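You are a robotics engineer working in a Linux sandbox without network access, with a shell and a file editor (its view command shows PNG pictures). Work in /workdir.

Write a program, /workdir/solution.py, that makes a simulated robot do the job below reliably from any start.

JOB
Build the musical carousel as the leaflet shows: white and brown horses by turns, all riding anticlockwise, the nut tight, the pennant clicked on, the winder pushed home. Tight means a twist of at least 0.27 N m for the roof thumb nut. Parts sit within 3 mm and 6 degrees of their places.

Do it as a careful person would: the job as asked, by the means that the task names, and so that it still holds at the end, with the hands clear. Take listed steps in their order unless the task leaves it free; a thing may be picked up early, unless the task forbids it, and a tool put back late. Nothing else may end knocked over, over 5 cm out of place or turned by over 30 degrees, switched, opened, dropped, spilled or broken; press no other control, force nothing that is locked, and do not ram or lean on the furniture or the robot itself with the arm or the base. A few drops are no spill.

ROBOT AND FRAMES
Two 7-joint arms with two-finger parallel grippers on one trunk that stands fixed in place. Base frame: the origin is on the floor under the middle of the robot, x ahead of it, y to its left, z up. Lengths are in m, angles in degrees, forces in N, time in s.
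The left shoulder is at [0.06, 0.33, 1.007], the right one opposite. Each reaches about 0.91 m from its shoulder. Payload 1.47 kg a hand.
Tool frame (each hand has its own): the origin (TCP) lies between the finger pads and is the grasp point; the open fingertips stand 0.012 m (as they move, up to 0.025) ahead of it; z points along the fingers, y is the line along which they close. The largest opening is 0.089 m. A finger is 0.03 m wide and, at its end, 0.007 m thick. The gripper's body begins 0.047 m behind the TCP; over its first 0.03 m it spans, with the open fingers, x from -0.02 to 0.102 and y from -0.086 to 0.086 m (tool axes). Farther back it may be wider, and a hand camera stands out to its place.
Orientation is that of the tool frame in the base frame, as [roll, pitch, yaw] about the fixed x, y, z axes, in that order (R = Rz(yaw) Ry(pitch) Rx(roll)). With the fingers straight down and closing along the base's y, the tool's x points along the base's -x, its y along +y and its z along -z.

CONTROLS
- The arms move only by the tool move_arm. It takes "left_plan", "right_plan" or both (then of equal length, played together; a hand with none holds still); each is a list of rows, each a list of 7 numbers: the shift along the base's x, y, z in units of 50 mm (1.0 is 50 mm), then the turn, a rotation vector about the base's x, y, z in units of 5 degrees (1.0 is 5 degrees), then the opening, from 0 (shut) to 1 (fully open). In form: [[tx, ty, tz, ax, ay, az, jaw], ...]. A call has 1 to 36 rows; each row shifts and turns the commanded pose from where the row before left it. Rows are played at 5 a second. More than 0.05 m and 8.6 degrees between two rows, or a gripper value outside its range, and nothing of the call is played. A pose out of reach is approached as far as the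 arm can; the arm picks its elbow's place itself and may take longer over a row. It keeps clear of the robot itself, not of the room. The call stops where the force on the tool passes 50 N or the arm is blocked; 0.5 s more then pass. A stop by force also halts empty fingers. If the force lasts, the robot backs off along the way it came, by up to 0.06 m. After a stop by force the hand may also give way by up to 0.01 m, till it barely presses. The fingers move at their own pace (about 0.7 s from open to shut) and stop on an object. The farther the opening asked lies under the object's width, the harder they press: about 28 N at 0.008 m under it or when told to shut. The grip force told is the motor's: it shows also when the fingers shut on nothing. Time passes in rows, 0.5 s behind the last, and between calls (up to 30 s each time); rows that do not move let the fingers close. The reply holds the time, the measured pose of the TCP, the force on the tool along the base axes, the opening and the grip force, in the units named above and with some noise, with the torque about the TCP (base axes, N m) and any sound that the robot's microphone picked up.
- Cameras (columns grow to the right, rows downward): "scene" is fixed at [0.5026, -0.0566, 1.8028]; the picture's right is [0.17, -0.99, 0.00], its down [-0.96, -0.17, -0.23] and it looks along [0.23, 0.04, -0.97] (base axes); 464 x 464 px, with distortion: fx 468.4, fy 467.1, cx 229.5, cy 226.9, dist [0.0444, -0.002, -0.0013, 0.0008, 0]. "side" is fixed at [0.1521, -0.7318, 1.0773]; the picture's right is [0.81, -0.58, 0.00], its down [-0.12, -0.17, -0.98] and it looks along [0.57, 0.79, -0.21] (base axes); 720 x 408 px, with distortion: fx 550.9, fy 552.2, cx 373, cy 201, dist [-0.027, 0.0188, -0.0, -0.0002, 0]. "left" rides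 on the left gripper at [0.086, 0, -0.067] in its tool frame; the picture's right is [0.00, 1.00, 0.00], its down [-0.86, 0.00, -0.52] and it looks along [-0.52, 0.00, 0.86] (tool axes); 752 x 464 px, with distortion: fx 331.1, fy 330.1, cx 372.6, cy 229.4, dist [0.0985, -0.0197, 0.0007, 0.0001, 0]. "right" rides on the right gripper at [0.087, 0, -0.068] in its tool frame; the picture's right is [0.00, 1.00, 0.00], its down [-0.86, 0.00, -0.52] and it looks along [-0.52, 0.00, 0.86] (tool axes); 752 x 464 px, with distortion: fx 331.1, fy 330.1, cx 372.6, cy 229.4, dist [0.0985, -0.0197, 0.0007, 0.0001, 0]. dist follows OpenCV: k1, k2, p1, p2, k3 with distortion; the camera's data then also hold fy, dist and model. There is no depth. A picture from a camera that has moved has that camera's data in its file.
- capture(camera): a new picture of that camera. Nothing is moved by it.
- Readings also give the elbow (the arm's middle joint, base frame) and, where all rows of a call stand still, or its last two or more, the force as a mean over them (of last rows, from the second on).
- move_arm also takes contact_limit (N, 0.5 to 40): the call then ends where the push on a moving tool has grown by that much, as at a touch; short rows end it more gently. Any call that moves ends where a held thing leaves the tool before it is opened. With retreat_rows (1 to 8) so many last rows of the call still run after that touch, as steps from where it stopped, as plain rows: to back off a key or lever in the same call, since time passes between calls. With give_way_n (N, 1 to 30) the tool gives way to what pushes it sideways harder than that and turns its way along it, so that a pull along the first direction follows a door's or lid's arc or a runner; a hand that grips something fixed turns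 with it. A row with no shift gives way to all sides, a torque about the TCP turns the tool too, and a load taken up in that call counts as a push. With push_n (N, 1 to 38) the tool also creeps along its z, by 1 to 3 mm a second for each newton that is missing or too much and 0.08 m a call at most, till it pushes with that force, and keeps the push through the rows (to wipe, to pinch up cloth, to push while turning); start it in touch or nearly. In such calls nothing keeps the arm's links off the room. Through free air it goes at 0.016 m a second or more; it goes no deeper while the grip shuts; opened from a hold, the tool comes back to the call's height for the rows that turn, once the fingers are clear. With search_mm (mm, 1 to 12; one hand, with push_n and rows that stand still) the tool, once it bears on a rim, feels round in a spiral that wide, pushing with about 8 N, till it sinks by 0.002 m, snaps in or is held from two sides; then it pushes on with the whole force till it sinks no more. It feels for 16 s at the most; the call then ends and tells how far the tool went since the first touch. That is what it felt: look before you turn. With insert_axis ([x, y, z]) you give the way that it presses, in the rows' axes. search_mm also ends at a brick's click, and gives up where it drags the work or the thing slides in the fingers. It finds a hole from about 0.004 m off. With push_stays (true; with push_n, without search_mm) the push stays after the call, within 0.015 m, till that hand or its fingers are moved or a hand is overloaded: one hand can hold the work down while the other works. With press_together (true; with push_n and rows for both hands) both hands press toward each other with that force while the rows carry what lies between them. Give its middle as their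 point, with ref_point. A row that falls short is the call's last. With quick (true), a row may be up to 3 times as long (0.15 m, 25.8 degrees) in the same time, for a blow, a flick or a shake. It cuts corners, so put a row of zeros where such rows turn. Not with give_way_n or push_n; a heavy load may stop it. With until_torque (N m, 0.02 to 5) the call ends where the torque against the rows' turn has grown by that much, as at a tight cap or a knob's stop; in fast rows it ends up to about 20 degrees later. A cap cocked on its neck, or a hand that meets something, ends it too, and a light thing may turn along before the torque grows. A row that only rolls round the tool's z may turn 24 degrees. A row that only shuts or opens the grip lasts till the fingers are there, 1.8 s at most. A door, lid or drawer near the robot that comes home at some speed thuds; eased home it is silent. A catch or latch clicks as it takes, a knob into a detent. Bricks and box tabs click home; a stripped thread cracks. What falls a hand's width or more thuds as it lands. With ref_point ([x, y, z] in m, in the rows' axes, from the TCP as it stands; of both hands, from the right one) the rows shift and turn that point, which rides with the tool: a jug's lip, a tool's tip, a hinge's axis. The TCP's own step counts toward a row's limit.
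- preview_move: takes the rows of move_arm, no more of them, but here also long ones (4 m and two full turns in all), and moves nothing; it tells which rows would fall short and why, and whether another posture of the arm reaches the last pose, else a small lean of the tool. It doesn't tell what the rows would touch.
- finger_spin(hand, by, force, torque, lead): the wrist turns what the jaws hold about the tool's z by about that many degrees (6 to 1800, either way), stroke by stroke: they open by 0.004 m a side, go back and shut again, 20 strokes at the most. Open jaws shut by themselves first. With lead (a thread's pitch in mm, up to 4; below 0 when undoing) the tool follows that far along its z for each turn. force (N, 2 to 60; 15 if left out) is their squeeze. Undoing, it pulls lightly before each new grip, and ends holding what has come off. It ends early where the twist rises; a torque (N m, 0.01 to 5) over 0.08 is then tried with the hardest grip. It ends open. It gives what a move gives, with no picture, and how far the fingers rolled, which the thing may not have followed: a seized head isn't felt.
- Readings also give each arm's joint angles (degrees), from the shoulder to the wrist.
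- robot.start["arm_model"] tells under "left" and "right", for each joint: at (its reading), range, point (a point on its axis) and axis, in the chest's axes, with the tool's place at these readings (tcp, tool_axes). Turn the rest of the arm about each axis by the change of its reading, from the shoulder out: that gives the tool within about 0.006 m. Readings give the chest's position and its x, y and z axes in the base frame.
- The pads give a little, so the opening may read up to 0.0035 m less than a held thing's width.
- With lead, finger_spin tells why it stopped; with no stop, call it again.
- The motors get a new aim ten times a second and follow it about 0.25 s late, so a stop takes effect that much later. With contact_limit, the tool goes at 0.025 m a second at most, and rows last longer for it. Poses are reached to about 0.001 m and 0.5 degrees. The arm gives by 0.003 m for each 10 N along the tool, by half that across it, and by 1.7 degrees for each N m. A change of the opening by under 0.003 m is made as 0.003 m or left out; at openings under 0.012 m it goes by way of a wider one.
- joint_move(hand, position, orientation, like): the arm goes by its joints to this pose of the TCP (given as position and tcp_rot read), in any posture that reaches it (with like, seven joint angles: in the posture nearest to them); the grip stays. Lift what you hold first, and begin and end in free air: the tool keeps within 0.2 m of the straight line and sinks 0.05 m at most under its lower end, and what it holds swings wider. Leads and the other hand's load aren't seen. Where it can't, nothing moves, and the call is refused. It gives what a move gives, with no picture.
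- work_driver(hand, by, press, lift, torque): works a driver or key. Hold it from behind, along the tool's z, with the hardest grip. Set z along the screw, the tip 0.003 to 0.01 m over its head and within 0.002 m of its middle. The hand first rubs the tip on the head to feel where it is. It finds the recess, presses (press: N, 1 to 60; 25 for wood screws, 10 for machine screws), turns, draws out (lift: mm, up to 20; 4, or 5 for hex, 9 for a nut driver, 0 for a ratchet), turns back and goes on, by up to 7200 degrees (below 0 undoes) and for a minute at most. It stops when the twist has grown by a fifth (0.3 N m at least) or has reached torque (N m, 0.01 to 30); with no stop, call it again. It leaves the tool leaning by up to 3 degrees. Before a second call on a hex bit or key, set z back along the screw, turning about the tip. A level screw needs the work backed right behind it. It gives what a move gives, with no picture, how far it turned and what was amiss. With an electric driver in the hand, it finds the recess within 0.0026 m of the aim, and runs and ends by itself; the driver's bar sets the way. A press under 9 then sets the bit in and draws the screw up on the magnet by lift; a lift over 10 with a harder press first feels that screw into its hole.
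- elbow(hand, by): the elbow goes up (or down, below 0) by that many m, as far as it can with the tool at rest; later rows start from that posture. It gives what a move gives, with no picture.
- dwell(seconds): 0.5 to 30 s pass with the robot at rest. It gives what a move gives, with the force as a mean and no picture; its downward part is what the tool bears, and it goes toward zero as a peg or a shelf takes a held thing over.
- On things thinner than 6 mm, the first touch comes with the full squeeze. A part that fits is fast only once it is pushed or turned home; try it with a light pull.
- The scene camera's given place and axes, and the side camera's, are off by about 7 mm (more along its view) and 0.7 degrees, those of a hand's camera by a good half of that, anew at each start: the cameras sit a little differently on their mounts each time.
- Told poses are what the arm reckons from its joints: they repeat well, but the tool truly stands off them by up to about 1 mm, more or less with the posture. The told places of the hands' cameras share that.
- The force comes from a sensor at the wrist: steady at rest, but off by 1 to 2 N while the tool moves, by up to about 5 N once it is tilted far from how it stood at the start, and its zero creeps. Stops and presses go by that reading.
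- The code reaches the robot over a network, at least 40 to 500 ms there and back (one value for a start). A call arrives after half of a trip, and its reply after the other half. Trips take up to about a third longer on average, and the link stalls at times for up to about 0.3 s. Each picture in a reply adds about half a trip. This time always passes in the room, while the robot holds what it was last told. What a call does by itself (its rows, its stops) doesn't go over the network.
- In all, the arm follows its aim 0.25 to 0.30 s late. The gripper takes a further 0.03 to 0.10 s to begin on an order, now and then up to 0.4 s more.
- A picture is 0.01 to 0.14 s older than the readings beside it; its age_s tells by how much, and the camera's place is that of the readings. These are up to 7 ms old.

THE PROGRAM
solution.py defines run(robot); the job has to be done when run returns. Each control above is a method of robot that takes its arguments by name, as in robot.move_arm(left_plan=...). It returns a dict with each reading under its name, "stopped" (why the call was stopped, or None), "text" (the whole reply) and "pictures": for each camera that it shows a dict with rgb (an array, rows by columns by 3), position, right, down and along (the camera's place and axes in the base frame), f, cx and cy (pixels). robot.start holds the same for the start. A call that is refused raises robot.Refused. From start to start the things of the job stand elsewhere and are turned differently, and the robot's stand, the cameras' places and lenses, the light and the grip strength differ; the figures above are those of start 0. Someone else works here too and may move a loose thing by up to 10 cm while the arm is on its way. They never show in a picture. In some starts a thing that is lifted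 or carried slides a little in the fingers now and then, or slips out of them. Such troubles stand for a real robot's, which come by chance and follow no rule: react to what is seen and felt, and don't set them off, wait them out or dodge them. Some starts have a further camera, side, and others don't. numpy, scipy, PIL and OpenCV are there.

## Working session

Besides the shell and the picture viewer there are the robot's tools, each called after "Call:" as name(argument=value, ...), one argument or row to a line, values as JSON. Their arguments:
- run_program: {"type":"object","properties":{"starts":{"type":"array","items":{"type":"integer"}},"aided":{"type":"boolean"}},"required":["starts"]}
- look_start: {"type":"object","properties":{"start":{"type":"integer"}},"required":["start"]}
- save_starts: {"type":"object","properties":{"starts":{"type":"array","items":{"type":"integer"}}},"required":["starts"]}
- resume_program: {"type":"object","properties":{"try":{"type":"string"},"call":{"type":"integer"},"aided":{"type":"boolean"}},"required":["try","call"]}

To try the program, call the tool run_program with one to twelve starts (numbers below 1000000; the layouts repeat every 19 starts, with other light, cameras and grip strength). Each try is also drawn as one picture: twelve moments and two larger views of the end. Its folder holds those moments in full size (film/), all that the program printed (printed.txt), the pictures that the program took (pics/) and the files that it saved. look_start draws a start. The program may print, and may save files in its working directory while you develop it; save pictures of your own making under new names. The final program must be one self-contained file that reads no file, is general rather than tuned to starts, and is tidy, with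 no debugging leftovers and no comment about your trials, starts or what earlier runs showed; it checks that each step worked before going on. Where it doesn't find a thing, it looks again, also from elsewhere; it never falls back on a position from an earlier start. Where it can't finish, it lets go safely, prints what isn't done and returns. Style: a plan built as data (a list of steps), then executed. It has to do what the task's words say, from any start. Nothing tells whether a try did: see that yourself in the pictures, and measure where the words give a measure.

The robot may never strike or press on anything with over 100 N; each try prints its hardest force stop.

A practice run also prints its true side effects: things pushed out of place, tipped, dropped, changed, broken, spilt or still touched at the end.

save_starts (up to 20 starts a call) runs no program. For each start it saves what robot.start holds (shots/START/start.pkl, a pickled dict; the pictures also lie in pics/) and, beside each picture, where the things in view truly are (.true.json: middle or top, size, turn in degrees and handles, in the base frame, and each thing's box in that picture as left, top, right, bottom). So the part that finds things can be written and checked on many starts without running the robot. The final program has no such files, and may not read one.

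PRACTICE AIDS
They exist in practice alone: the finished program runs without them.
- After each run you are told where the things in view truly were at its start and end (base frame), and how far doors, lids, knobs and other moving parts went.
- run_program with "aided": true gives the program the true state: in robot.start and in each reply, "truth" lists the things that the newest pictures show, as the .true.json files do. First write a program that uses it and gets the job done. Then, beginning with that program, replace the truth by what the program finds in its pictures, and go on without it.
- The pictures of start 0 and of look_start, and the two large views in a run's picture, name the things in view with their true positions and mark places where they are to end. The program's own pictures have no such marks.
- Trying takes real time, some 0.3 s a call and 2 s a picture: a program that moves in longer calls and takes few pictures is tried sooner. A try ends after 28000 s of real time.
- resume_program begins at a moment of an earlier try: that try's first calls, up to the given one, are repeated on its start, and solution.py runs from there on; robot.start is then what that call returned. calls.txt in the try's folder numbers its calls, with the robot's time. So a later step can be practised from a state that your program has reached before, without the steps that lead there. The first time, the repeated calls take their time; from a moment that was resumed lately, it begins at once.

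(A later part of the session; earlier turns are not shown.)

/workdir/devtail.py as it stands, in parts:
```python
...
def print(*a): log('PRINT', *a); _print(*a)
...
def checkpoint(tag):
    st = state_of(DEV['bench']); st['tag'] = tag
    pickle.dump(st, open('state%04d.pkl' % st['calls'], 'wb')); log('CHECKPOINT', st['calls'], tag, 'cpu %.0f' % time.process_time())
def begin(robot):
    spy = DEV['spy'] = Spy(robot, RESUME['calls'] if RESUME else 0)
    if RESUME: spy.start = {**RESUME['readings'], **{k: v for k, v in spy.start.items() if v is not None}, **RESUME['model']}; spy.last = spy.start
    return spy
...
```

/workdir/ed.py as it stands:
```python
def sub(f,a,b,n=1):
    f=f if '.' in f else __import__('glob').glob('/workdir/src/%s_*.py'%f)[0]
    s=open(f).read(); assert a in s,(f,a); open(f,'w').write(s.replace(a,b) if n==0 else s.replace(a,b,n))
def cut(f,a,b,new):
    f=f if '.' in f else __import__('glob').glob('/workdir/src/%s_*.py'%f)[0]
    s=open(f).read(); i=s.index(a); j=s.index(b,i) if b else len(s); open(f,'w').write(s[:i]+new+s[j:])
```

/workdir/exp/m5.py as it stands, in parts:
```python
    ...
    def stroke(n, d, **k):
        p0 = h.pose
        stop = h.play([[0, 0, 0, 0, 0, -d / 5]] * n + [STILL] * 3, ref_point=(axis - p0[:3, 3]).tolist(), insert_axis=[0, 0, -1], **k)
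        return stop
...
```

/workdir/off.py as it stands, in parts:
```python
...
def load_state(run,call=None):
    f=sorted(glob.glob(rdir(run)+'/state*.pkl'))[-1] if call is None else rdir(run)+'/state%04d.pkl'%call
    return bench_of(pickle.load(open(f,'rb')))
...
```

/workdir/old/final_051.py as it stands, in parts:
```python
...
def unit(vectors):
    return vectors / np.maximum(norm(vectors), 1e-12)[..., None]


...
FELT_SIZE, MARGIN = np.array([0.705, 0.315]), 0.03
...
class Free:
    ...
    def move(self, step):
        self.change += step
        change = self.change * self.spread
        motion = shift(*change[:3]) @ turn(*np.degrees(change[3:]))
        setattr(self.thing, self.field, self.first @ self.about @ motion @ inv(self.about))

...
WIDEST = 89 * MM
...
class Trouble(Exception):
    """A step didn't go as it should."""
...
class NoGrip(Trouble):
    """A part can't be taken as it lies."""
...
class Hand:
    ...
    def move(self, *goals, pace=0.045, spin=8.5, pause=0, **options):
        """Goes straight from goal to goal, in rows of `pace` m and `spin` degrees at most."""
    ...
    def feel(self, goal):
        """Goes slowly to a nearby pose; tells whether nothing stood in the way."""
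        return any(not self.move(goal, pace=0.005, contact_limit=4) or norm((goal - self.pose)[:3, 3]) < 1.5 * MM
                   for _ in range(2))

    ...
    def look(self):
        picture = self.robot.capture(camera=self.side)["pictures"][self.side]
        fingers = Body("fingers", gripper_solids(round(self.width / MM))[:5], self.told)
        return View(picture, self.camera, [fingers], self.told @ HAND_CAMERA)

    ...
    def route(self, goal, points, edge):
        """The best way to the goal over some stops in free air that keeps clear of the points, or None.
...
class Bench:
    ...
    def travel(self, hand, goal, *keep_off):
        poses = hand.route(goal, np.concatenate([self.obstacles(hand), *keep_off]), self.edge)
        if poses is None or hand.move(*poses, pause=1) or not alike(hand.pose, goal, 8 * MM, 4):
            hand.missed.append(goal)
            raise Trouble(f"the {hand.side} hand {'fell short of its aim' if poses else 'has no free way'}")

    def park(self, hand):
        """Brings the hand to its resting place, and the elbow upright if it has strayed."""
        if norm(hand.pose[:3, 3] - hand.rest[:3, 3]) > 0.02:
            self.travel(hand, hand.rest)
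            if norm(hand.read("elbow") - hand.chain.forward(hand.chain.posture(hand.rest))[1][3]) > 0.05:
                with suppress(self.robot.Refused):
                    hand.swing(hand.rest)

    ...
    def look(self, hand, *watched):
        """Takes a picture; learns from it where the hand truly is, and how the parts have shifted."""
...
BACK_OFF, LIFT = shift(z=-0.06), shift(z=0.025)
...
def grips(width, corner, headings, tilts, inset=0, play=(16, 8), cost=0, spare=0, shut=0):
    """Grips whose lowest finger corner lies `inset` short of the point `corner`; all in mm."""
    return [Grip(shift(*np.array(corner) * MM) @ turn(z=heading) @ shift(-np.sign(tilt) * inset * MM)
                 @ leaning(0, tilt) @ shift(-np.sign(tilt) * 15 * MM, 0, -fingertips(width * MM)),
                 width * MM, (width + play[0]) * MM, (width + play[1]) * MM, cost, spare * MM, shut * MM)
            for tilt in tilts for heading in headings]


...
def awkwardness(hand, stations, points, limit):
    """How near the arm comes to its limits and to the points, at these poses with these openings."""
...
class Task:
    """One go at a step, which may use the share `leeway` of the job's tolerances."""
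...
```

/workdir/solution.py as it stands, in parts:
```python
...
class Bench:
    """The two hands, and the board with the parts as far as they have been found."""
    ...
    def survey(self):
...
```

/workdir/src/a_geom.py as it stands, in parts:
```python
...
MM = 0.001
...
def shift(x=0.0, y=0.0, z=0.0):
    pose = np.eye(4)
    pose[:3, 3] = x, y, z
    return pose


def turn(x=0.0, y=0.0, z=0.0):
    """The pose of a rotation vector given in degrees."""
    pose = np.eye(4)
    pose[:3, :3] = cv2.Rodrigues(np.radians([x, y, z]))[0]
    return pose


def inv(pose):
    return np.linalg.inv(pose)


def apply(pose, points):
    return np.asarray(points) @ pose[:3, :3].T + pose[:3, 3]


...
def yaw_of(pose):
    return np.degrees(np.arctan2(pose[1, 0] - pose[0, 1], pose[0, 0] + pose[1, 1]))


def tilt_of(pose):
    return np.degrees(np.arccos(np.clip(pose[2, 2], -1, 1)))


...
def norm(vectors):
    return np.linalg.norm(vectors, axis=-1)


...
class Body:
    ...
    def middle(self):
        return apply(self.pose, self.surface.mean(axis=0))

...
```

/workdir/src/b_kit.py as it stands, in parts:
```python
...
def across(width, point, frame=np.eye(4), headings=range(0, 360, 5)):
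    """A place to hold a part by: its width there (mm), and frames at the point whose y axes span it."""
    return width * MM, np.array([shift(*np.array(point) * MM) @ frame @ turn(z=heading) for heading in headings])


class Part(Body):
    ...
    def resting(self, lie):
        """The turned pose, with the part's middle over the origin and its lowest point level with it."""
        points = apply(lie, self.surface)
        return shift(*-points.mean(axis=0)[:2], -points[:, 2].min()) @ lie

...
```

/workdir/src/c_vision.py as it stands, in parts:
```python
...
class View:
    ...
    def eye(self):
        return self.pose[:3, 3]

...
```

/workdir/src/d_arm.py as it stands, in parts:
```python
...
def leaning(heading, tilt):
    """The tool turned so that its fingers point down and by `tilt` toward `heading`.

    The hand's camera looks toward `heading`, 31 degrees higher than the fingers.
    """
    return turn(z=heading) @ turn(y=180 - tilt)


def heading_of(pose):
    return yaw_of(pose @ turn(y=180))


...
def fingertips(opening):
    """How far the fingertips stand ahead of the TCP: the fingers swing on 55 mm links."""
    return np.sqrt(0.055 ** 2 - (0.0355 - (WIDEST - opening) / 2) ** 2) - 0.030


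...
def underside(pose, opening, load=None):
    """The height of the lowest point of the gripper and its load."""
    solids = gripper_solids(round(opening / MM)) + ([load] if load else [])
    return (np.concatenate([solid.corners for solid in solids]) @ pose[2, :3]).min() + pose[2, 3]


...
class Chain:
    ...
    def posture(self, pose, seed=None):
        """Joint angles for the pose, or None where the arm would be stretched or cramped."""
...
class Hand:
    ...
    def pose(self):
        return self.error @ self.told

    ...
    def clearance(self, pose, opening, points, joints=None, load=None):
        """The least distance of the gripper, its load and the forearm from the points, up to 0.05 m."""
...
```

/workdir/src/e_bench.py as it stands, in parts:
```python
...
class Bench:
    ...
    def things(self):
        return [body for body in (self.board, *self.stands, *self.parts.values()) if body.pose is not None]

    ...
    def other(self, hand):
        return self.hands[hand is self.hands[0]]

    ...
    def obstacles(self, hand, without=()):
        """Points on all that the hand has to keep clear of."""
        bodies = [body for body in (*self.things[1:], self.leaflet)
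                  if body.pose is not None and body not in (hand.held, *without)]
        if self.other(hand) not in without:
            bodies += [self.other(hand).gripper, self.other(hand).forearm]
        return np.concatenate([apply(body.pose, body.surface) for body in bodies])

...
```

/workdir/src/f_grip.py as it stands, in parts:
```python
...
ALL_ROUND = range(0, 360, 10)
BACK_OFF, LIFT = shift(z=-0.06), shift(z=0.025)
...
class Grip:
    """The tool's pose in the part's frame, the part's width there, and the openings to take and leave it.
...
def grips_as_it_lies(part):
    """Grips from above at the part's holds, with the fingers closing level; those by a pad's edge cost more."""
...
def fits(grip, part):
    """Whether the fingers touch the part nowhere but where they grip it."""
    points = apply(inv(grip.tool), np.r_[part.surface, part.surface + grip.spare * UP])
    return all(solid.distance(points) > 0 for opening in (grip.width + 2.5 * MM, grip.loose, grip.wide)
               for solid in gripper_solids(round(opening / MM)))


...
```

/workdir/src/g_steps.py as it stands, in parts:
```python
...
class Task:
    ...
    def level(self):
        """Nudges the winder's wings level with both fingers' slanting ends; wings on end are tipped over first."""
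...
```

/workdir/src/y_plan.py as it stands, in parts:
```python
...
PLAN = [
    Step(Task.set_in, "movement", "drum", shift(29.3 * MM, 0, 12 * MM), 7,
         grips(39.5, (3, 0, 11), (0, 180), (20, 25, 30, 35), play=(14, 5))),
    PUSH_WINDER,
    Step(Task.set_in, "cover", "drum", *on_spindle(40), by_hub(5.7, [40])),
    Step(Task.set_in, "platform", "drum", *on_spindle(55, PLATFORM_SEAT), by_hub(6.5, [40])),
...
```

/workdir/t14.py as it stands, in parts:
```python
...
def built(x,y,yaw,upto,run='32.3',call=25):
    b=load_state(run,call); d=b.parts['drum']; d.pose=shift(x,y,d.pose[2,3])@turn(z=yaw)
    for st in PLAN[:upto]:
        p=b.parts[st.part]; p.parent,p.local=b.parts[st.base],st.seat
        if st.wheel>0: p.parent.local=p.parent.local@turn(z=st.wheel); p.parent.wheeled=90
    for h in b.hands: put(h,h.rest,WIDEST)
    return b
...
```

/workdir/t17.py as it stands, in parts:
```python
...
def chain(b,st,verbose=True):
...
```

```bash
cd /workdir && cat > t40.py <<'E'
"""the lie of 051.142: what blocks"""
from t17 import *
def scene142():
    D=load_state('38.74',25).parts['drum'].pose; b=built(0.706,-0.004,-92,4,'38.74',25); T=b.parts['drum'].pose@inv(D)
    for p in list(b.parts.values())+b.stands+[b.board]:
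        if not p.parent and p.name!='drum': p.pose=T@p.pose
    b.leaflet.pose=b.board.pose
    p=b.parts['first brown horse']; z=np.array([-0.866,0.5,0]); x=np.array([-0.5,-0.866,0]); R=np.eye(4); R[:3,:3]=np.c_[x,np.cross(z,x),z]
    p.pose=shift(0.635,-0.061,0.755)@R@shift(z=-0.0477); p.fallen=True
    return b,p
if __name__=='__main__':
    b,p=scene142()
    for q in b.parts.values(): print(q.name,fmt(q.pose))
    print(chain(b,PLAN[4]))
    gs=[g for g in grips_as_it_lies(p) if underside(p.pose@g.tool,g.width)>min(b.board.pose[2,3],p.lowest)+0.4*MM and fits(g,p)]
    print(len(gs))
    for h in b.hands:
        rows=[]
        for g in gs:
            t=p.pose@g.tool; j=h.chain.posture(t)
            if j is None: continue
            cl={o.name:h.clearance(t,g.wide,apply(o.pose,o.surface)) for o in b.things[1:] if o is not p}
            k=sorted(cl,key=cl.get)[:2]; rows.append((cl[k[0]],'w%.0f h%.0f t%.0f c%.1f %s %.1f %s %.1f'%(g.width/MM,heading_of(t),180-tilt_of(t),g.cost,k[0],cl[k[0]]/MM,k[1],cl[k[1]]/MM)))
        print(h.side,len(rows)); [print('  ',r[1]) for r in sorted(rows)[::-1][:8]]
E
python t40.py; (timeout 500 python t25.py horse 0 20 > v/h0.txt &  timeout 500 python t25.py horse 20 40 > v/h1.txt; wait); cut -c1-200 v/h0.txt v/h1.txt
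```

```text
drum [706.00 -4.00 749.69 | 0.00 0.00 yaw -92.00]
cover [706.00 -4.00 789.69 | 0.00 0.00 yaw -92.00]
platform [706.00 -4.00 804.69 | 0.00 0.00 yaw 178.00]
roof [756.08 -280.95 749.08 | 0.00 0.00 yaw -92.02]
column [630.87 -286.00 749.70 | 0.00 0.00 yaw -92.03]
movement [704.98 -33.28 761.69 | 0.00 0.00 yaw -92.00]
first white horse [564.59 -314.64 749.54 | 2.43 1.76 yaw -92.68]
second white horse [571.43 -134.07 749.62 | 2.88 1.56 yaw -92.11]
first brown horse [676.31 -84.85 755.00 | -45.00 -77.94 yaw -120.00]
second brown horse [568.09 -223.86 749.31 | 3.05 1.60 yaw -92.19]
winder [703.43 -77.56 773.69 | 0.00 0.00 yaw -92.00]
nut [579.22 90.48 749.69 | 0.00 0.00 yaw -92.03]
pennant [574.52 -39.27 749.82 | 0.00 0.00 yaw -89.80]
['FAIL']
224
left 35
   w12 h150 t1 c1.8 pennant -1.0 platform 2.0
   w12 h150 t1 c1.2 pennant -1.3 platform 1.8
   w12 h150 t10 c2.0 pennant -1.7 platform -1.0
   w12 h150 t1 c0.8 pennant -1.8 platform 1.8
   w12 h150 t10 c1.4 pennant -2.4 platform -1.0
   w12 h150 t10 c2.5 pennant -2.9 platform 1.0
   w12 h150 t10 c1.9 pennant -2.9 platform -0.2
   w12 h150 t1 c2.0 pennant -3.5 platform 5.6
right 194
   w12 h150 t1 c1.8 pennant -1.0 platform 2.0
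   w12 h-30 t1 c1.8 pennant -1.0 platform 2.0
   w12 h150 t1 c1.2 pennant -1.3 platform 1.8
   w12 h-30 t1 c1.2 pennant -1.3 platform 1.8
   w12 h-30 t10 c2.0 pennant -1.7 platform -1.0
   w12 h150 t10 c2.0 pennant -1.7 platform -1.0
   w12 h150 t1 c0.8 pennant -1.8 platform 1.8
   w12 h-30 t1 c0.8 pennant -1.8 platform 1.8
0|second w|(658 -144 dir-7 t90)|d0 r w12 c0.8 t0>90 lean0 at(568 -126) r16/24|OK l|11s
1|second b|(667 -124 dir-161 t90)|d0 l w12 c1.8 t10>80 lean0 at(565 -216) r31/52|OK r|35s
2|second w|(650 -74 dir110 t90)|d2 l w5 c2.9 t10>10 lean90 at(696 312) r27/28|d0 l w12 c0.8 t0>90 lean0 at(562 -307) r28/44|OK r|49s
3|second w|(593 -92 dir148 t90)|d0 r w5 c3.5 t40>50 lean0 at(632 -173) r33/45|OK l|22s
4|first wh|(639 -97 dir80 t90)|d1 l w5 c3.0 t20>70 lean0 at(702 50) r34/38|OK r|21s
5|first wh|(568 -253 dir8 t90)|d2 l w5 c2.9 t50>50 lean90 at(608 264) r27/31|d0 l w12 c0.8 t0>90 lean0 at(562 -307) r12/30|OK r|49s
6|second b|(629 -126 dir134 t90)|d1 l w5 c3.0 t20>70 lean0 at(702 50) r26/42|OK l|25s
7|second w|(584 -72 dir-36 t90)|d0 r w12 c1.8 t10>80 lean0 at(568 -126) r29/18|OK r|19s
8|first wh|(568 -250 dir23 t90)|d2 r w5 c2.5 t0>0 lean90 at(744 -130) r14/37|d0 r w12 c1.8 t10>80 lean0 at(562 -307) r17/34|OK r|120s
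9|second b|(624 -100 dir135 t90)|d0 r w12 c2.0 t40>50 lean0 at(565 -216) r20/47|OK l|14s
10|second w|(600 -80 dir-148 t90)|d0 l w5 c3.5 t40>50 lean0 at(562 -307) r36/45|OK r|17s
11|first br|(637 -118 dir-40 t90)|d2 l w12 c1.4 t20>20 lean90 at(652 238) r26/26|d0 l w12 c1.5 t60>30 lean0 at(632 -173) r28/57|OK l|99s
20|second w|(623 -113 dir85 t90)|d0 r w12 c0.8 t0>90 lean0 at(562 -307) r23/17|OK r|10s
21|second b|(687 -127 dir125 t90)|d2 l w5 c3.9 t30>30 lean90 at(608 264) r27/26|d0 l w12 c0.8 t0>90 lean0 at(565 -216) r12/26|OK r|44s
22|second w|(690 -143 dir31 t90)|d0 r w12 c0.8 t0>90 lean0 at(568 -126) r17/26|OK l|12s
23|first br|(616 -82 dir-108 t90)|d1 r w5 c3.0 t20>70 lean0 at(700 -40) r19/39|OK l|14s
24|second b|(631 -81 dir-161 t90)|d0 l w12 c1.4 t10>100 lean0 at(565 -216) r31/66|OK r|17s
25|first wh|(637 -81 dir143 t90)|d0 r w12 c2.0 t40>50 lean0 at(565 -216) r21/55|OK r|11s
26|second w|(564 -168 dir-4 t90)|d0 l w12 c1.4 t10>100 lean0 at(562 -307) r24/18|OK r|8s
27|first br|(678 -162 dir-18 t90)|d2 l w12 c1.9 t30>30 lean90 at(652 238) r27/28|d0 l w12 c1.5 t60>30 lean0 at(632 -173) r28/57|OK l|69s
28|first wh|(642 -380 dir79 t90)|d0 r w12 c0.8 t0>90 lean0 at(562 -307) r19/18|OK r|10s
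29|second w|(612 -120 dir137 t90)|d0 r w12 c1.9 t50>40 lean0 at(565 -216) r17/16|OK l|12s
30|first br|(654 -140 dir-98 t90)|d1 r w5 c3.5 t40>50 lean0 at(700 -40) r28/41|OK l|14s
31|first wh|(628 -226 dir-26 t90)|d2 l w5 c3.4 t10>10 lean90 at(608 264) r29/30|d0 l w12 c0.8 t0>90 lean0 at(562 -307) r12/30|OK r|50s
32|second w|(657 -105 dir-77 t90)|d0 r w12 c2.0 t40>50 lean0 at(565 -216) r30/19|OK r|12s
33|second w|(608 -78 dir-19 t90)|d2 l w12 c2.0 t20>20 lean90 at(608 264) r22/28|d0 l w12 c0.8 t0>90 lean0 at(568 -126) r12/20|OK r|46s
34|first br|(684 -152 dir120 t90)|d1 l w12 c1.8 t10>80 lean0 at(700 -40) r26/48|OK l|28s
35|first br|(651 -148 dir-90 t90)|d2 l w5 c3.2 t10>10 lean90 at(652 238) r29/43|d0 l w12 c1.5 t60>30 lean0 at(632 -173) r28/57|OK l|108s
```

```bash
cd /workdir && cat > t41.py <<'E'
"""share of wedged lies without a grip, for variants of the holds: t41.py PART FROM TO"""
from t40 import *
def variants(p,tight=False,skew=(0,),holds=None):
    found=[]
    for rank,(width,frames) in enumerate(holds or p.holds):
        slopes=np.abs((p.pose@frames)[:,2,1]); level=frames[slopes<min(slopes.min()+0.04,0.5)]
        for frame,sk,tilt,aside,deep in product(level[::len(level)//13+1],skew,ALL_ROUND,(-12,-9,-5,0,5,9,12),(2,3.5,5.5,9,15)):
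            tool=frame@leaning(0,tilt)@shift(aside*MM,0,deep*MM-fingertips(width))
            if (p.pose@tool)[2,2]<-0.35:
                if sk:
                    c=apply(p.pose@frame,(0,0,0)); tool=inv(p.pose)@shift(*c)@turn(z=sk)@shift(*-c)@p.pose@tool
                pl=8 if tight else 14
                found.append(Grip(tool,width,width+pl*MM,width+(pl-2)*MM,0))
    return found
def best(b,p,gs):
    g0=min(b.board.pose[2,3],p.lowest); top=-9
    gs=[g for g in gs if underside(p.pose@g.tool,g.width)>g0+0.4*MM and fits(g,p)]
    h=b.hands[0]; pts=b.obstacles(h,without=[p,b.other(h)])
    for g in gs:
        t=p.pose@g.tool; c=min(h.clearance(t,g.wide,pts),h.clearance(t@BACK_OFF,g.wide,pts))
        if c>top*MM and any(k.chain.posture(t) is not None for k in b.hands): top=c/MM
        if top>4: break
    return top
def wedged(name,seed):
    rng=np.random.default_rng(seed); ks=[k for k,st in enumerate(PLAN) if name in st.part and st.part not in [s.part for s in PLAN[:k]]]; i=ks[rng.integers(len(ks))]
    D=load_state('38.74',25).parts['drum'].pose; b=built(*D[:2,3],yaw_of(D),i,'38.74',25); p=b.parts[PLAN[i].part]; home=p.pose[:3,3]
    pts=np.concatenate([apply(t.pose,t.surface) for t in b.things[1:] if t is not p]); tree=KDTree(pts)
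    while True:
        lie={'horse':turn(x=90*rng.choice([-1,1])),'column':turn(x=90),'pennant':turn(x=90*rng.choice([-1,1])),'nut':turn(x=rng.choice([0,90,135])),'winder':turn(x=rng.choice([0])),
             'movement':turn(x=rng.choice([0,90,-90]))}.get(name,np.eye(4))
        at=home+rng.uniform(0,1)*(D[:3,3]-home)+rng.normal(0,0.05,3)
        p.pose=shift(at[0],at[1],b.board.pose[2,3])@turn(z=rng.uniform(0,360))@p.resting(lie); p.fallen=True
        P=apply(p.pose,p.surface)
        if at[0]>0.56 and norm(P[:,:2]-D[:2,3],axis=1).min()>0.06 and 1.5*MM<tree.query(P)[0].min()<5*MM: return b,p,i
if __name__=='__main__':
  name=sys.argv[1]
  more=[across(11.8,(0,0,82)),across(11.8,(0,0,88)),across(4.9,(0,0,16)),across(4.9,(0,0,3))]
  for seed in range(int(sys.argv[2]),int(sys.argv[3])):
    b,p=scene142() if seed==0 and name=='horse' else wedged(name,seed)[:2]
    r=[best(b,p,variants(p))]
    if r[0]<1:
        r+=[best(b,p,variants(p,True))]
        if name=='horse': r+=[best(b,p,variants(p,True,holds=more))]
        r+=[best(b,p,variants(p,False,skew=(-12,12)))]
    print(seed,p.name[:8],'(%.0f %.0f t%.0f)'%(*p.middle[:2]/MM,tilt_of(p.pose)),np.array(r),flush=True)
E
(timeout 550 python t41.py horse 0 60 > v/h0.txt &  (for n in movement column nut pennant; do timeout 130 python t41.py $n 1 21; done) > v/h1.txt; wait); wc -l v/h0.txt v/h1.txt; awk 'NF>6' v/h0.txt v/h1.txt | grep -v "\[ *[0-9.]*\]" | cut -c1-200
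```

```text
 1 v/h0.txt
 0 v/h1.txt
 1 total
0 first br (633 -61 t90) [-1.03 -0.21 -1.02  1.48]Traceback (most recent call last):
  File "/workdir/t41.py", line 39, in <module>
    b,p=scene142() if seed==0 and name=='horse' else wedged(name,seed)[:2]
                                                     ~~~~~~^^^^^^^^^^^
  File "/workdir/t41.py", line 34, in wedged
    if at[0]>0.56 and norm(P[:,:2]-D[:2,3],axis=1).min()>0.06 and 1.5*MM<tree.query(P)[0].min()<5*MM: return b,p,i
                      ~~~~^^^^^^^^^^^^^^^^^^^^^^^^
TypeError: norm() got an unexpected keyword argument 'axis'
Traceback (most recent call last):
  File "/workdir/t41.py", line 39, in <module>
    b,p=scene142() if seed==0 and name=='horse' else wedged(name,seed)[:2]
                                                     ~~~~~~^^^^^^^^^^^
  File "/workdir/t41.py", line 34, in wedged
    if at[0]>0.56 and norm(P[:,:2]-D[:2,3],axis=1).min()>0.06 and 1.5*MM<tree.query(P)[0].min()<5*MM: return b,p,i
                      ~~~~^^^^^^^^^^^^^^^^^^^^^^^^
TypeError: norm() got an unexpected keyword argument 'axis'
Traceback (most recent call last):
  File "/workdir/t41.py", line 39, in <module>
    b,p=scene142() if seed==0 and name=='horse' else wedged(name,seed)[:2]
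                                                     ~~~~~~^^^^^^^^^^^
  File "/workdir/t41.py", line 34, in wedged
    if at[0]>0.56 and norm(P[:,:2]-D[:2,3],axis=1).min()>0.06 and 1.5*MM<tree.query(P)[0].min()<5*MM: return b,p,i
                      ~~~~^^^^^^^^^^^^^^^^^^^^^^^^
TypeError: norm() got an unexpected keyword argument 'axis'
Traceback (most recent call last):
  File "/workdir/t41.py", line 39, in <module>
    b,p=scene142() if seed==0 and name=='horse' else wedged(name,seed)[:2]
                                                     ~~~~~~^^^^^^^^^^^
  File "/workdir/t41.py", line 34, in wedged
    if at[0]>0.56 and norm(P[:,:2]-D[:2,3],axis=1).min()>0.06 and 1.5*MM<tree.query(P)[0].min()<5*MM: return b,p,i
                      ~~~~^^^^^^^^^^^^^^^^^^^^^^^^
TypeError: norm() got an unexpected keyword argument 'axis'
Traceback (most recent call last):
  File "/workdir/t41.py", line 39, in <module>
    b,p=scene142() if seed==0 and name=='horse' else wedged(name,seed)[:2]
                                                     ~~~~~~^^^^^^^^^^^
  File "/workdir/t41.py", line 34, in wedged
    if at[0]>0.56 and norm(P[:,:2]-D[:2,3],axis=1).min()>0.06 and 1.5*MM<tree.query(P)[0].min()<5*MM: return b,p,i
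                      ~~~~^^^^^^^^^^^^^^^^^^^^^^^^
TypeError: norm() got an unexpected keyword argument 'axis'
```

```bash
cd /workdir && sed -i 's/,axis=1).min()>0.06/).min()>0.06/' t41.py && (timeout 550 python t41.py horse 1 60 > v/h0.txt &  (for n in movement column nut pennant; do timeout 130 python t41.py $n 1 21; done) > v/h1.txt; wait); wc -l v/h0.txt v/h1.txt; cut -d' ' -f2 v/h1.txt | uniq -c; cat v/h0.txt v/h1.txt | grep -v "\[ *[0-9.]*\]" | cut -c1-200
```

```text
  59 v/h0.txt
  73 v/h1.txt
 132 total
     20 movement
     20 column
     13 nut
     20 pennant
4 first wh (663 -78 t90) [-2.92 -1.71  0.08  2.86]
28 first wh (591 -169 t90) [-3.59 -0.14 -2.76 -2.64]
44 first wh (596 -160 t90) [-1.95 -1.58 -1.41 -0.27]
48 first br (656 -207 t90) [-2.6  -2.06 -1.13  4.  ]
4 movement (622 49 t90) [ 0.85  2.6  -1.15]
5 movement (680 172 t90) [ 0.25 -0.4   0.33]
13 movement (619 21 t90) [-3.06 -3.56 -2.67]
14 movement (782 33 t90) [-9.   -9.   -1.27]
1 column (630 -46 t90) [-0.28  0.63 -0.43]
1 nut (647 52 t0) [-2.53 -3.57 -2.39]
2 nut (632 52 t90) [-4.13 -2.38 -0.93]
3 nut (643 47 t0) [-2.63 -3.55 -2.21]
5 nut (686 -74 t90) [-2.41 -2.03  0.08]
6 nut (650 66 t135) [-9.   -9.   -7.61]
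7 nut (628 3 t135) [-9.   -9.   -8.05]
9 nut (633 -47 t90) [-9.   -9.   -5.32]
10 nut (656 66 t90) [-9.   -9.   -6.58]
11 nut (625 27 t135) [0.48 0.92 3.3 ]
13 nut (681 88 t135) [-1.6  -1.6   6.98]
1 pennant (627 -20 t90) [-4.11 -3.95 -3.46]
3 pennant (682 -80 t90) [-9 -9 -9]
4 pennant (570 -104 t90) [-4.21 -2.94 -3.85]
5 pennant (627 -41 t90) [-2.7  -4.14 -4.28]
7 pennant (627 -26 t90) [-9.   -7.81 -9.  ]
8 pennant (626 -11 t90) [-2.65 -2.56 -2.4 ]
11 pennant (623 -25 t90) [-9.  -9.  -4.2]
12 pennant (676 -84 t90) [-4.37 -5.28 -5.16]
13 pennant (716 78 t90) [-3.41 -3.97 -2.4 ]
14 pennant (717 -75 t90) [-5.51 -6.28 -5.17]
15 pennant (656 75 t90) [-5.89 -5.49 -6.84]
16 pennant (634 63 t90) [-9.   -9.    0.49]
18 pennant (677 -83 t90) [-4.73 -4.77 -5.71]
```

```bash
cd /workdir && cat build.py; ls exp; cat exp/slip_fall.py exp/pull.py; sed -n 1,30p src/b_kit.py; grep -n "class \|def " src/a_geom.py; sed -n '/^class Body/,/^def cast/p' src/a_geom.py; tail -3 runs/051_start142/calls.txt | cut -c1-200; sed -n 1,60p devtail.py
```

```text
"""build.py                      -> final solution.py
   build.py EXP [RUN CALL]       -> dev build with exp/EXP.py, optionally resuming from runs/RUN*/stateCALL.pkl"""
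import sys,glob,base64,zlib
src=''.join(open(f).read()+'\n' for f in sorted(glob.glob('/workdir/src/*.py'))).rstrip()+'\n'
if len(sys.argv)>1:
    src+=open('/workdir/devtail.py').read()
    if len(sys.argv)>2:
        r=sys.argv[2].split('.'); f=glob.glob('/workdir/runs/%03d_%s/state%04d.pkl'%(int(r[0]),'start'+r[1] if len(r)>1 else '*',int(sys.argv[3])))[0]
        src+='RESUME = pickle.loads(zlib.decompress(base64.b64decode(%r)))\n'%base64.b64encode(zlib.compress(open(f,'rb').read()))
    else: src+='RESUME = None\n'
    src+=open('/workdir/exp/%s.py'%sys.argv[1]).read()
else:
    import re
    src=re.sub(r'if (self.locate\(.*?\)): log\("FOUND".*',r'\1',src)
    src=re.sub(r'(?m)^ *(if len\(found\) > 1: )?(log\(|checkpoint\(|was = part.pose|was, base_was =).*\n','',src)
    src=re.sub(r'; (truth\(|bench.left).*','',src)
    src=re.sub(r'\n{4,}','\n\n\n',src)
compile(src,'solution.py','exec'); open('/workdir/solution.py','w').write(src); print(src.count('\n'),'lines')
drop.py
force.py
full.py
m1.py
m10.py
m2.py
m3.py
m4.py
m5.py
m6.py
m7.py
m8.py
m9.py
pull.py
slip_fall.py
slip_lean.py
tour.py
import numpy as np
OPEN = OPENING
def run(robot):
    def go(rows, tag):
        r = robot.move_arm(right_plan=[[*np.array(x) / 50, 0, 0, 0, OPEN / 89] for x in rows])
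        print(tag, np.round(np.array(r["right_position"]) * 1000), r["right_tcp_rot"], "w", r["right_width"], "g", r["right_grip_force"], r.get("heard"), r["stopped"])
        return r["stopped"]
    go([(0, 0, 0)] * 2, "shut")
    if not go([(0, 0, 6.25)] * 4, "lift"):
        for leg in ROUTE:
            if go([leg[:3]] * leg[3], "carry"): break
    robot.dwell(seconds=2)
_run = run
@guarded
def run(robot):
    spy = begin(robot)
    def survey(bench):
        t = Task(bench, HOLD_WINDER); t.choose(*bench.hands); t.grasp(); t.advance(-0.0185, pace=0.004, pause=2); t.let_go()
        bench.stand_back()
    Bench.survey = survey
    PLAN[:] = PLAN[-2:]
    _run(spy); log('END cpu %.0f' % time.process_time())

# ---------------------------------------------------------------- the kit
# A part's origin is the middle of its foot (the winder's lies on its axis).  The kit's
# frame is the drum's, with x toward the winder's bush.

ALONG_X, ALONG_Y = turn(y=90), turn(x=-90)
TABLE_HEIGHT, FELT_HEIGHT = 0.742, 0.749
FELT_SIZE, MARGIN = np.array([0.705, 0.315]), 0.03
SPINDLE_TOP = 211 * MM
SOCKET_RADIUS = 45 * MM
IN_BUSH = shift(73.6 * MM, 0, 24 * MM)

BOARD = [box((-352.5, 352.5), (-157.3, 157.3), (-7, 0), FELT),
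         box((-360, 360), (-165, 165), (-7, -0.05), WOOD)]
LEAFLET = [Block([(x, y, z) for x in (left, left + 30)
                  for y, z in ((195, -9), (310, 270), (440, 270), (440, -9))], ANY)
           for left in range(-270, 270, 30)]
HOLDER = [Lathe([(9.4, 0, BROWN), (9.4, 13, BROWN), (3.5, 13, ANY), (0, 12)])]
REST = [box((-17, -9.4), (-5.8, 5.8), (0, 12.1), BROWN), box((6.5, 14.5), (-5.2, 5.2), (0, 12.1), BROWN)]
BUSH = Lathe([(0, 52, BRASS), (7.8, 52, BRASS), (7.8, 72, BRASS), (4.4, 72, ANY), (0, 72)], shift(z=24 * MM) @ ALONG_X)
DRUM = [Lathe([(0, 0.2, PINK), (69.1, 0.2, PINK), (69.1, 6.6, PINK), (65.6, 10.1, PINK),
               (65.6, 33.6, BRASS), (65.6, 37.4, PINK), (64.4, 40, PINK), (58, 40, PINK),
               (58, 12, PINK), (0, 12)]),
        Lathe([(0, 12, MIRROR), (3, 12, MIRROR), (3, 209.5, MIRROR), (1.5, 211, MIRROR), (0, 211)]),
        BUSH,
        *[box(x, (-23.1, 23.1), (12, 18.5), MIRROR) for x in ((11, 13.5), (46.5, 49))],
        *[box((11, 49), y, (12, 18.5), MIRROR) for y in ((-23.1, -20.6), (20.6, 23.1))]]
MOVEMENT = [bevelled((-15.7, 15.7), (-19.7, 19.7), (0.3, 7.9), 0.6, STEEL),
            bevelled((-8.8, 8.8), (-19.5, -6.1), (6, 25.7), 1.6, STEEL),
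            box((-15, -1), (-4, 18), (7, 10.4), STEEL),
27:def shift(x=0.0, y=0.0, z=0.0):
33:def turn(x=0.0, y=0.0, z=0.0):
40:def inv(pose):
44:def apply(pose, points):
48:def rotvec(pose):
52:def alike(pose, other, distance, angle):
56:def yaw_of(pose):
60:def tilt_of(pose):
64:def wrap(angle, period=360.0):
68:def norm(vectors):
72:def unit(vectors):
83:def along_line(start, end, spacing):
90:def along_circle(radius, height, spacing):
97:class Lathe:
100:    def __init__(self, profile, frame=np.eye(4)):
107:    def bands(self):
110:    def hit(self, eye, rays):
136:    def edges(self, eye, spacing):
152:    def surface(self, spacing):
158:class Block:
161:    def __init__(self, corners, colour, frame=np.eye(4)):
172:    def hit(self, eye, rays):
180:    def edges(self, eye, spacing):
183:    def surface(self, spacing):
186:    def distance(self, points):
191:def box(x, y, z, colour, frame=np.eye(4)):
195:def bevelled(x, y, z, bevel, colour):
201:def plate(outline, z, colour, frame=np.eye(4)):
206:def upright(outline, y, colour):
211:class Body:
214:    def __init__(self, name, solids, pose=None, spacing=6 * MM):
219:    def pose(self):
227:    def pose(self, pose):
230:    def attach(self, parent):
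234:    def rides_on(self, thing):
237:    def free(self, off):
242:    def middle(self):
246:    def lowest(self):
250:    def surface(self):
254:def cast(bodies, eye, rays):
class Body:
    """Solids that move together.  A body that is attached to a parent moves with it."""

    def __init__(self, name, solids, pose=None, spacing=6 * MM):
        self.name, self.solids, self.spacing = name, solids, spacing
        self.parent, self.local = None, pose

    @property
    def pose(self):
        """Its pose in the base frame, or None while it is not found."""
        if not self.parent:
            return self.local
        carrier = self.parent.pose
        return None if carrier is None else carrier @ self.local

    @pose.setter
    def pose(self, pose):
        self.local = inv(self.parent.pose) @ pose if self.parent else pose

    def attach(self, parent):
        pose, self.parent = self.pose, parent
        self.pose = pose

    def rides_on(self, thing):
        return self is thing or isinstance(self.parent, Body) and self.parent.rides_on(thing)

    def free(self, off):
        """Its freedom in a fit: none, unless it is a part."""
        return Free(self, 0, 0)

    @property
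    def middle(self):
        return apply(self.pose, self.surface.mean(axis=0))

    @property
    def lowest(self):
        return apply(self.pose, self.surface)[:, 2].min()

    @cached_property
    def surface(self):
        return np.unique(np.concatenate([s.surface(self.spacing) for s in self.solids]).round(4), axis=0)


def cast(bodies, eye, rays):
397 1284.1 s move_arm
398 1295.3 s move_arm
399 1296.6 s move_arm

# ======================================================================= DEV ONLY
import pickle, sys, time, base64, zlib, traceback
np.set_printoptions(precision=2, suppress=True, linewidth=200)
def fmt(T): return '[%.2f %.2f %.2f | %.2f %.2f yaw %.2f]' % (*(T[:3, 3] * 1000), *rotvec(T @ turn(z=-yaw_of(T)))[:2], yaw_of(T))
class Spy:
    def __init__(s, robot, calls=0):
        s.robot, s.start, s.Refused, s.calls, s.truth = robot, dict(robot.start), robot.Refused, calls, {}; s.last = s.start
    def __getattr__(s, name):
        if name.startswith('__'): raise AttributeError(name)
        def call(**k):
            try: r = getattr(s.robot, name)(**k)
            except s.Refused as e:
                log('   REFUSED', name, e); raise
            s.calls += 1
            if name == 'capture':
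                log('  #%d capture %s' % (s.calls, k['camera']))
                if 'truth' in r: s.truth = r['truth']
                return r
            if name == 'preview_move':
                log('  #%d preview %s' % (s.calls, r['text'])); return r
            s.last = r
            hs = [h for h in ('left', 'right') if h + '_plan' in k or k.get('hand') == h] or ['left', 'right']
            opt = {a: (np.round(b, 3).tolist() if not isinstance(b, (str, bool)) else b) for a, b in k.items() if not a.endswith('_plan') and a not in ('like', 'position', 'orientation', 'hand')}
            for h in hs:
                log('  #%d %s %s n%d %s t%.0f p%s r%s F%s%s T%s w%.1f g%.0f q%s%s' % (s.calls, name[:5], h[0], len(k.get(h + '_plan', [])), opt or '', r['time'], np.array(r[h + '_position']) * 1000, np.array(r[h + '_tcp_rot']), np.array(r[h + '_force']),
                    ' M%s' % np.array(r[h + '_mean force']) if h + '_mean force' in r else '', np.array(r[h + '_ft_torque']), r[h + '_width'] * 1000, r[h + '_grip_force'], np.array(r[h + '_joint angles']).round().astype(int), ' STOP ' + str(r['stopped']).split('; the commanded pose now lies')[0].replace('the force on the tool changed by as much as was asked', 'touch') if r['stopped'] else ''))
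            for l in r['text'].split('\n'):
                if not l.startswith(('time', 'left_', 'right_', 'chest', 'truth')) and 'joints allow' not in l and 'stops so far' not in l and l.strip() and l.strip() not in str(r['stopped']): log('       |', l)
            return r
        return call
_LOG = None
def log(*a):
    global _LOG
    if _LOG is None: _LOG = open('log.txt', 'w')
    _LOG.write(' '.join(' '.join(str(x).split()) if isinstance(x, np.ndarray) else str(x) for x in a).replace('[ ', '[').replace('  ', ' ').replace('  ', ' ') + '\n'); _LOG.flush()
_print = print
def print(*a): log('PRINT', *a); _print(*a)
DEV = {}
_view_init = View.__init__
def _vi(self, picture, camera, fingers=(), told=None):
    _view_init(self, picture, camera, fingers, told)
    b = DEV.get('bench'); self.number = DEV['spy'].calls
    if b is None: return
    side = next((h.side for h in b.hands if h.camera is camera), 'scene')
    pic = {k: v for k, v in picture.items() if k != 'rgb'}
    pickle.dump(dict(pic=pic, png=cv2.imencode('.png', np.asarray(picture['rgb'], np.uint8))[1], side=side, state=state_of(b), truth=DEV['spy'].truth), open('view%04d.pkl' % self.number, 'wb'))
View.__init__ = _vi
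_bench_init = Bench.__init__
def _bi(self, robot):
    _bench_init(self, robot); DEV['bench'] = self
    if RESUME: restore(self, RESUME)
Bench.__init__ = _bi
def plain(o): return {k: v for k, v in vars(o).items() if isinstance(v, (np.ndarray, float, int, bool, str, type(None), np.floating, np.bool_)) and k not in ('surface', 'stand', 'period', 'rest', 'held')}
def state_of(b):
    return dict(calls=DEV['spy'].calls, model={k: DEV['spy'].start[k] for k in ('arm_model', 'chest position', 'chest axes')},
                readings={k: v for k, v in DEV['spy'].last.items() if k not in ('pictures', 'truth', 'arm_model')},
                board=b.board.pose, overhead=vars(b.overhead).copy(), parts={n: dict(plain(p), parent=p.parent and getattr(p.parent, 'name', None) or p.parent and p.parent.side) for n, p in b.parts.items()},
                stands=[(s.name, s.solids is HOLDER, s.pose) for s in b.stands], bench=plain(b),
                hands=[dict(camera=vars(h.camera).copy(), plain=plain(h), held=h.held and h.held.name) for h in b.hands])
```

```bash
cd /workdir && python - <<'E'
from ed import sub
sub('f','''def easy_stroke(''','''def roomy_ways(bench, part):
    """Headings along which a part can slide over the felt past all else, with the room that it then has."""
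    others = bench.obstacles(bench.hands[0], without=[part, *bench.hands])
    tree, from_above = KDTree(others), KDTree(others[:, :2])
    for heading in range(0, 360, 15):
        slid = [apply(part.pose, part.surface) + far * turn(z=heading)[:3, 0] for far in np.linspace(0, RAKED, 9)]
        crowding = [np.maximum(5 * MM - tree.query(points)[0], 0).sum() for points in slid]
        on_felt = np.abs(apply(inv(bench.board.pose), slid[-1])[:, :2]) < FELT_SIZE / 2
        if max(crowding) < crowding[0] + 3 * MM and on_felt.all():
            yield heading, from_above.query(slid[-1][:, :2])[0].mean()


def choose_rake(bench, part):
    """A hand, and the poses between which its shut fingertips push a part on the felt toward the open."""
    felt, own = bench.board.pose[2, 3], apply(part.pose, part.surface)
    ways = list(roomy_ways(bench, part)) if abs(part.lowest - felt) < 4 * MM else []
    tips = [(abs(aside) / 12 + abs(grip.tool[1, 1]) / 2, grip.tool) for aside in (0, 8, -8, 18, -18, 30, -30)
            for grip in grips(0, (0, aside, 1.5), range(0, 360, 30), (0, 20, -20, 40, -40), inset=-6)]
    strokes = sorted(product(ways, tips), key=lambda stroke: stroke[1][0] - stroke[0][1] / 0.01)
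    points = {hand: bench.obstacles(hand, without=[part, *bench.hands]) for hand in bench.hands}
    for (heading, _), (_, tool) in strokes:
        frame, hand = shift(*part.middle[:2], felt) @ turn(z=heading), bench.hands[0]
        line = [frame @ shift(ahead) @ tool for ahead in np.arange(-0.08, 0.02, 4 * MM)]
        touch = next((index for index, pose in enumerate(line) if hand.clearance(pose, 0, own) < MM), 0)
        if touch and min(hand.clearance(pose, 0, own) for pose in line[touch:touch + 3]) < -2 * MM:
            path = [shift(*far * frame[:3, 0]) @ line[touch - 1] for far in np.linspace(0, RAKED + 4 * MM, 4)]
            stations = [(pose, 0) for pose in (*path, path[0] @ BACK_OFF, path[-1] @ BACK_OFF)]
            for hand in bench.hands:
                if awkwardness(hand, stations, points[hand], 4) < 4:
                    return hand, path[0], path[-1]
    raise NoGrip(f"no hand can get at the {part.name} as it lies")


def easy_stroke(''')
sub('f','''BACK_OFF, LIFT = shift(z=-0.06), shift(z=0.025)
''','''BACK_OFF, LIFT = shift(z=-0.06), shift(z=0.025)
RAKED = 0.036
''')
sub('g','''            raise NoGrip(f"no hand can take the {self.part.name} as it lies")
        for step in filter(self.possible, (replace''','''            return replace(laying, action=Task.rake)
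        for step in filter(self.possible, (replace''')
sub('g','''    def push_home(self):''','''    def rake(self):
        """Pushes a part that no grip fits toward the open, where it has to be found anew."""
        bench, part = self.bench, self.part
        hand, start, end = choose_rake(bench, part)
        bench.park(bench.other(hand))
        hand.opening = 0
        bench.travel(hand, start @ BACK_OFF)
        bench.look(hand, part, self.drum)
        hand.move(start @ shift(z=-0.035), pace=0.01)
        part.doubted = True
        if hand.feel(start):
            hand.move(end, pace=0.003, contact_limit=4)
        hand.move(shift(*(start - end)[:3, 3] / 10) @ hand.pose @ BACK_OFF, pace=0.005, contact_limit=4)
        raise Trouble(f"the {part.name} had to be pushed clear")

    def push_home(self):''')
E
cat > t42.py <<'E'
"""rakes on wedged lies, taken as pure shifts"""
from t41 import *
for case in sys.argv[1:]:
    name,seed=case.split(':'); b,p=scene142() if seed=='0' else wedged(name,int(seed))[:2]; out=[]
    for k in range(3):
        t=time.time()
        try: h,s,e=choose_rake(b,p)
        except NoGrip: out.append('NONE %d ways %.0fs'%(len(list(roomy_ways(b,p))),time.time()-t)); break
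        d=unit((e-s)[:3,3]); tip=apply(s,(0,0,fingertips(0)))-p.middle
        h.opening=0; r=h.route(s@BACK_OFF,b.obstacles(h),b.edge); h.opening=WIDEST
        p.pose=shift(*d*RAKED)@p.pose; c=best(b,p,variants(p))
        out.append('%s dir%.0f h%.0f t%.0f aside%.0f r%s %.0fs -> %.1f'%(h.side[0],np.degrees(np.arctan2(d[1],d[0])),heading_of(s),180-tilt_of(s),np.cross(d,tip)[2]/MM,r and len(r),time.time()-t,c))
        if c>0.5: break
    print(case,*out,sep=' | ',flush=True)
E
(timeout 560 python t42.py horse:0 horse:4 horse:28 horse:44 horse:48 movement:5 movement:13 movement:14 column:1 nut:1 nut:2 nut:5 nut:6 nut:7 nut:9 > v/h0.txt & timeout 560 python t42.py pennant:{1,3,4,5,7,8,11,12,13,14,15,16,18} > v/h1.txt; wait); cat v/h0.txt v/h1.txt
```

```text
horse:0 | l dir-60 h30 t0 aside-0 r28 4s -> 4.5
horse:4 | r dir180 h90 t0 aside30 r17 43s -> 1.5
horse:28 | NONE 0 ways 0s
horse:44 | NONE 0 ways 0s
horse:48 | r dir-150 h-60 t0 aside-0 r27 2s -> -2.1 | NONE 0 ways 0s
movement:5 | l dir-45 h-135 t40 aside25 r14 10s -> 5.6
movement:13 | r dir-120 h-30 t0 aside-8 r35 22s -> 3.2
movement:14 | l dir-15 h-75 t40 aside15 r18 40s -> -9.0 | l dir-60 h-60 t40 aside8 r19 20s -> -9.0 | r dir90 h60 t40 aside9 r20 26s -> -7.5
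column:1 | l dir-75 h15 t40 aside-1 r35 20s -> 2.7
nut:1 | NONE 12 ways 44s
nut:2 | l dir105 h15 t40 aside13 r35 33s -> 16.3
nut:5 | r dir-75 h75 t40 aside-21 r16 37s -> 4.9
nut:6 | l dir180 h-90 t40 aside-13 r16 36s -> 6.7
nut:7 | l dir120 h30 t40 aside13 r33 40s -> 3.7
nut:9 | l dir-75 h15 t40 aside-1 r35 22s -> 2.2
pennant:1 | l dir-120 h30 t40 aside-21 r33 36s -> 4.9
pennant:3 | NONE 13 ways 45s
pennant:4 | r dir45 h135 t20 aside20 r15 1s -> 5.1
pennant:5 | l dir150 h30 t40 aside3 r40 29s -> 4.1
pennant:7 | l dir-90 h60 t40 aside-9 r35 38s -> 3.1
pennant:8 | NONE 5 ways 20s
pennant:11 | l dir-105 h45 t40 aside-9 r34 30s -> 4.2
pennant:12 | r dir-75 h-105 t40 aside-9 r27 32s -> 5.1
pennant:13 | NONE 6 ways 25s
pennant:14 | r dir-120 h90 t40 aside21 r18 44s -> 6.7
pennant:15 | r dir135 h-15 t40 aside-27 r39 20s -> 5.8
pennant:16 | l dir105 h-75 t40 aside18 r17 24s -> 11.9
pennant:18 | r dir-60 h-90 t40 aside-9 r26 36s -> 5.4
```

```bash
cd /workdir && sed -n 60,130p devtail.py | cut -c1-220; cat exp/full.py; head -3 runs/051_start142/calls.txt
cat > exp/survey.py <<'E'
@guarded
def run(robot):
    spy = begin(robot); bench = Bench(spy); bench.survey(); bench.left = len(PLAN); checkpoint("surveyed")
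E
python build.py survey
```

```text
                hands=[dict(camera=vars(h.camera).copy(), plain=plain(h), held=h.held and h.held.name) for h in b.hands])
def restore(b, st):
    b.board.pose = b.leaflet.pose = st['board']; vars(b.overhead).update(st['overhead']); vars(b).update(st['bench'])
    for n, p in st['parts'].items():
        p = dict(p)
        if 'pose' in p: p['local'] = p.pop('pose')
        vars(b.parts[n]).update(p); b.parts[n].parent = {**b.parts, 'left': b.hands[0], 'right': b.hands[1], None: None}[p.get('parent')]
    b.stands = [Body(n, HOLDER if k else REST, p) for n, k, p in st['stands']]
    for h, d in zip(b.hands, st['hands']):
        vars(h.camera).update(d['camera']); vars(h).update(d['plain']); h.held = d['held'] and b.parts[d['held']]
def checkpoint(tag):
    st = state_of(DEV['bench']); st['tag'] = tag
    pickle.dump(st, open('state%04d.pkl' % st['calls'], 'wb')); log('CHECKPOINT', st['calls'], tag, 'cpu %.0f' % time.process_time())
def begin(robot):
    spy = DEV['spy'] = Spy(robot, RESUME['calls'] if RESUME else 0)
    if RESUME: spy.start = {**RESUME['readings'], **{k: v for k, v in spy.start.items() if v is not None}, **RESUME['model']}; spy.last = spy.start
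    return spy
def truth(*words):
    T = DEV['spy'].truth; T = T if isinstance(T, list) else T.get('things', [])
    log('TRUTH', *['%s %s yaw %s tilt %s z%s;' % (x['name'], x['centre'], x['yaw'], x['tilt'], x['foot_top_z']) for x in T if any(w in x['name'] for w in words)])
def guarded(f):
    def run(robot):
        try: f(robot)
        except Exception: log(traceback.format_exc()[-700:]); _print('EXCEPTION')
    return run
def near(*parts):
    T = DEV['spy'].truth
    for p in parts:
        c = apply(p.pose, (p.surface.min(0) + p.surface.max(0)) / 2); key = p.name.split()[-1]
        xs = [x for x in T if x['name'].endswith(key)]
        if xs:
            x = min(xs, key=lambda x: norm(c - x['centre']))
            log('TRUE', p.name, x['centre'], 'off', (np.array(x['centre']) - c) * 1000, 'yaw', x['yaw'], 'believed %.1f' % yaw_of(p.pose), 'tilt', x['tilt'], x['foot_top_z'])
def scores(b, views):
    out = []
    for p in b.parts.values():
        m = edge_marks(views, p, b.things) if p.pose is not None else []
        if len(m) > 5: out.append('%s %d/%d' % (''.join(w[0] for w in p.name.split()[:-1]) + p.name.split()[-1][:3], 100 * m.mean(), len(m)))
    return ' '.join(out)
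_run = run
@guarded
def run(robot):
    spy = begin(robot)
    if RESUME:
        Bench.survey = lambda self: None
        PLAN[:] = PLAN[len(PLAN) - RESUME['bench']['left']:]
    _run(spy); log('END cpu %.0f' % time.process_time())
1 4.9 s joint_move
2 9.6 s joint_move
3 10.0 s capture
2378 lines
```

Call:
resume_program(
  try="051_start142",
  call=1,
  aided=false,
)

```text
start 142: the program ran to its end; ended at 80 s after 25 calls; force stops 0; side effects: none; picture: runs/052_start142/film.png
truly, at the start (base frame, m): carousel drum middle [0.706, -0.008, 0.854], turned -92.0 degrees; music movement middle [0.587, 0.162, 0.762], turned -92.0 degrees; drum cover middle [0.785, 0.271, 0.756], turned -92.0 degrees; carousel platform middle [0.625, 0.279, 0.758], turned -92.0 degrees; white carousel horse middle [0.574, -0.14, 0.797], turned -92.0 degrees; brown carousel horse middle [0.571, -0.23, 0.797], turned -92.0 degrees; white carousel horse middle [0.568, -0.32, 0.797], turned -92.0 degrees; brown carousel horse middle [0.637, -0.187, 0.797], turned -92.0 degrees; mirror column middle [0.633, -0.289, 0.792], turned -92.0 degrees; carousel roof middle [0.758, -0.283, 0.769], turned -92.0 degrees; carousel winder middle [0.662, 0.159, 0.764], turned -92.0 degrees; roof thumb nut middle [0.579, 0.087, 0.761], turned -92.0 degrees; carousel pennant middle [0.575, -0.049, 0.768], turned -92.0 degrees; carousel project board middle [0.706, -0.007, 0.751], turned -92.0 degrees
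truly, at the end (base frame, m): carousel drum middle [0.706, -0.008, 0.854], turned -92.0 degrees; music movement middle [0.587, 0.162, 0.762], turned -92.0 degrees; drum cover middle [0.785, 0.271, 0.756], turned -92.0 degrees; carousel platform middle [0.625, 0.279, 0.758], turned -92.0 degrees; white carousel horse middle [0.574, -0.14, 0.797], turned -92.0 degrees; brown carousel horse middle [0.571, -0.23, 0.797], turned -92.0 degrees; white carousel horse middle [0.568, -0.32, 0.797], turned -92.0 degrees; brown carousel horse middle [0.637, -0.187, 0.797], turned -92.0 degrees; mirror column middle [0.633, -0.289, 0.792], turned -92.0 degrees; carousel roof middle [0.758, -0.283, 0.769], turned -92.0 degrees; carousel winder middle [0.662, 0.159, 0.764], turned -92.0 degrees; roof thumb nut middle [0.579, 0.087, 0.761], turned -92.0 degrees; carousel pennant middle [0.575, -0.049, 0.768], turned -92.0 degrees
```

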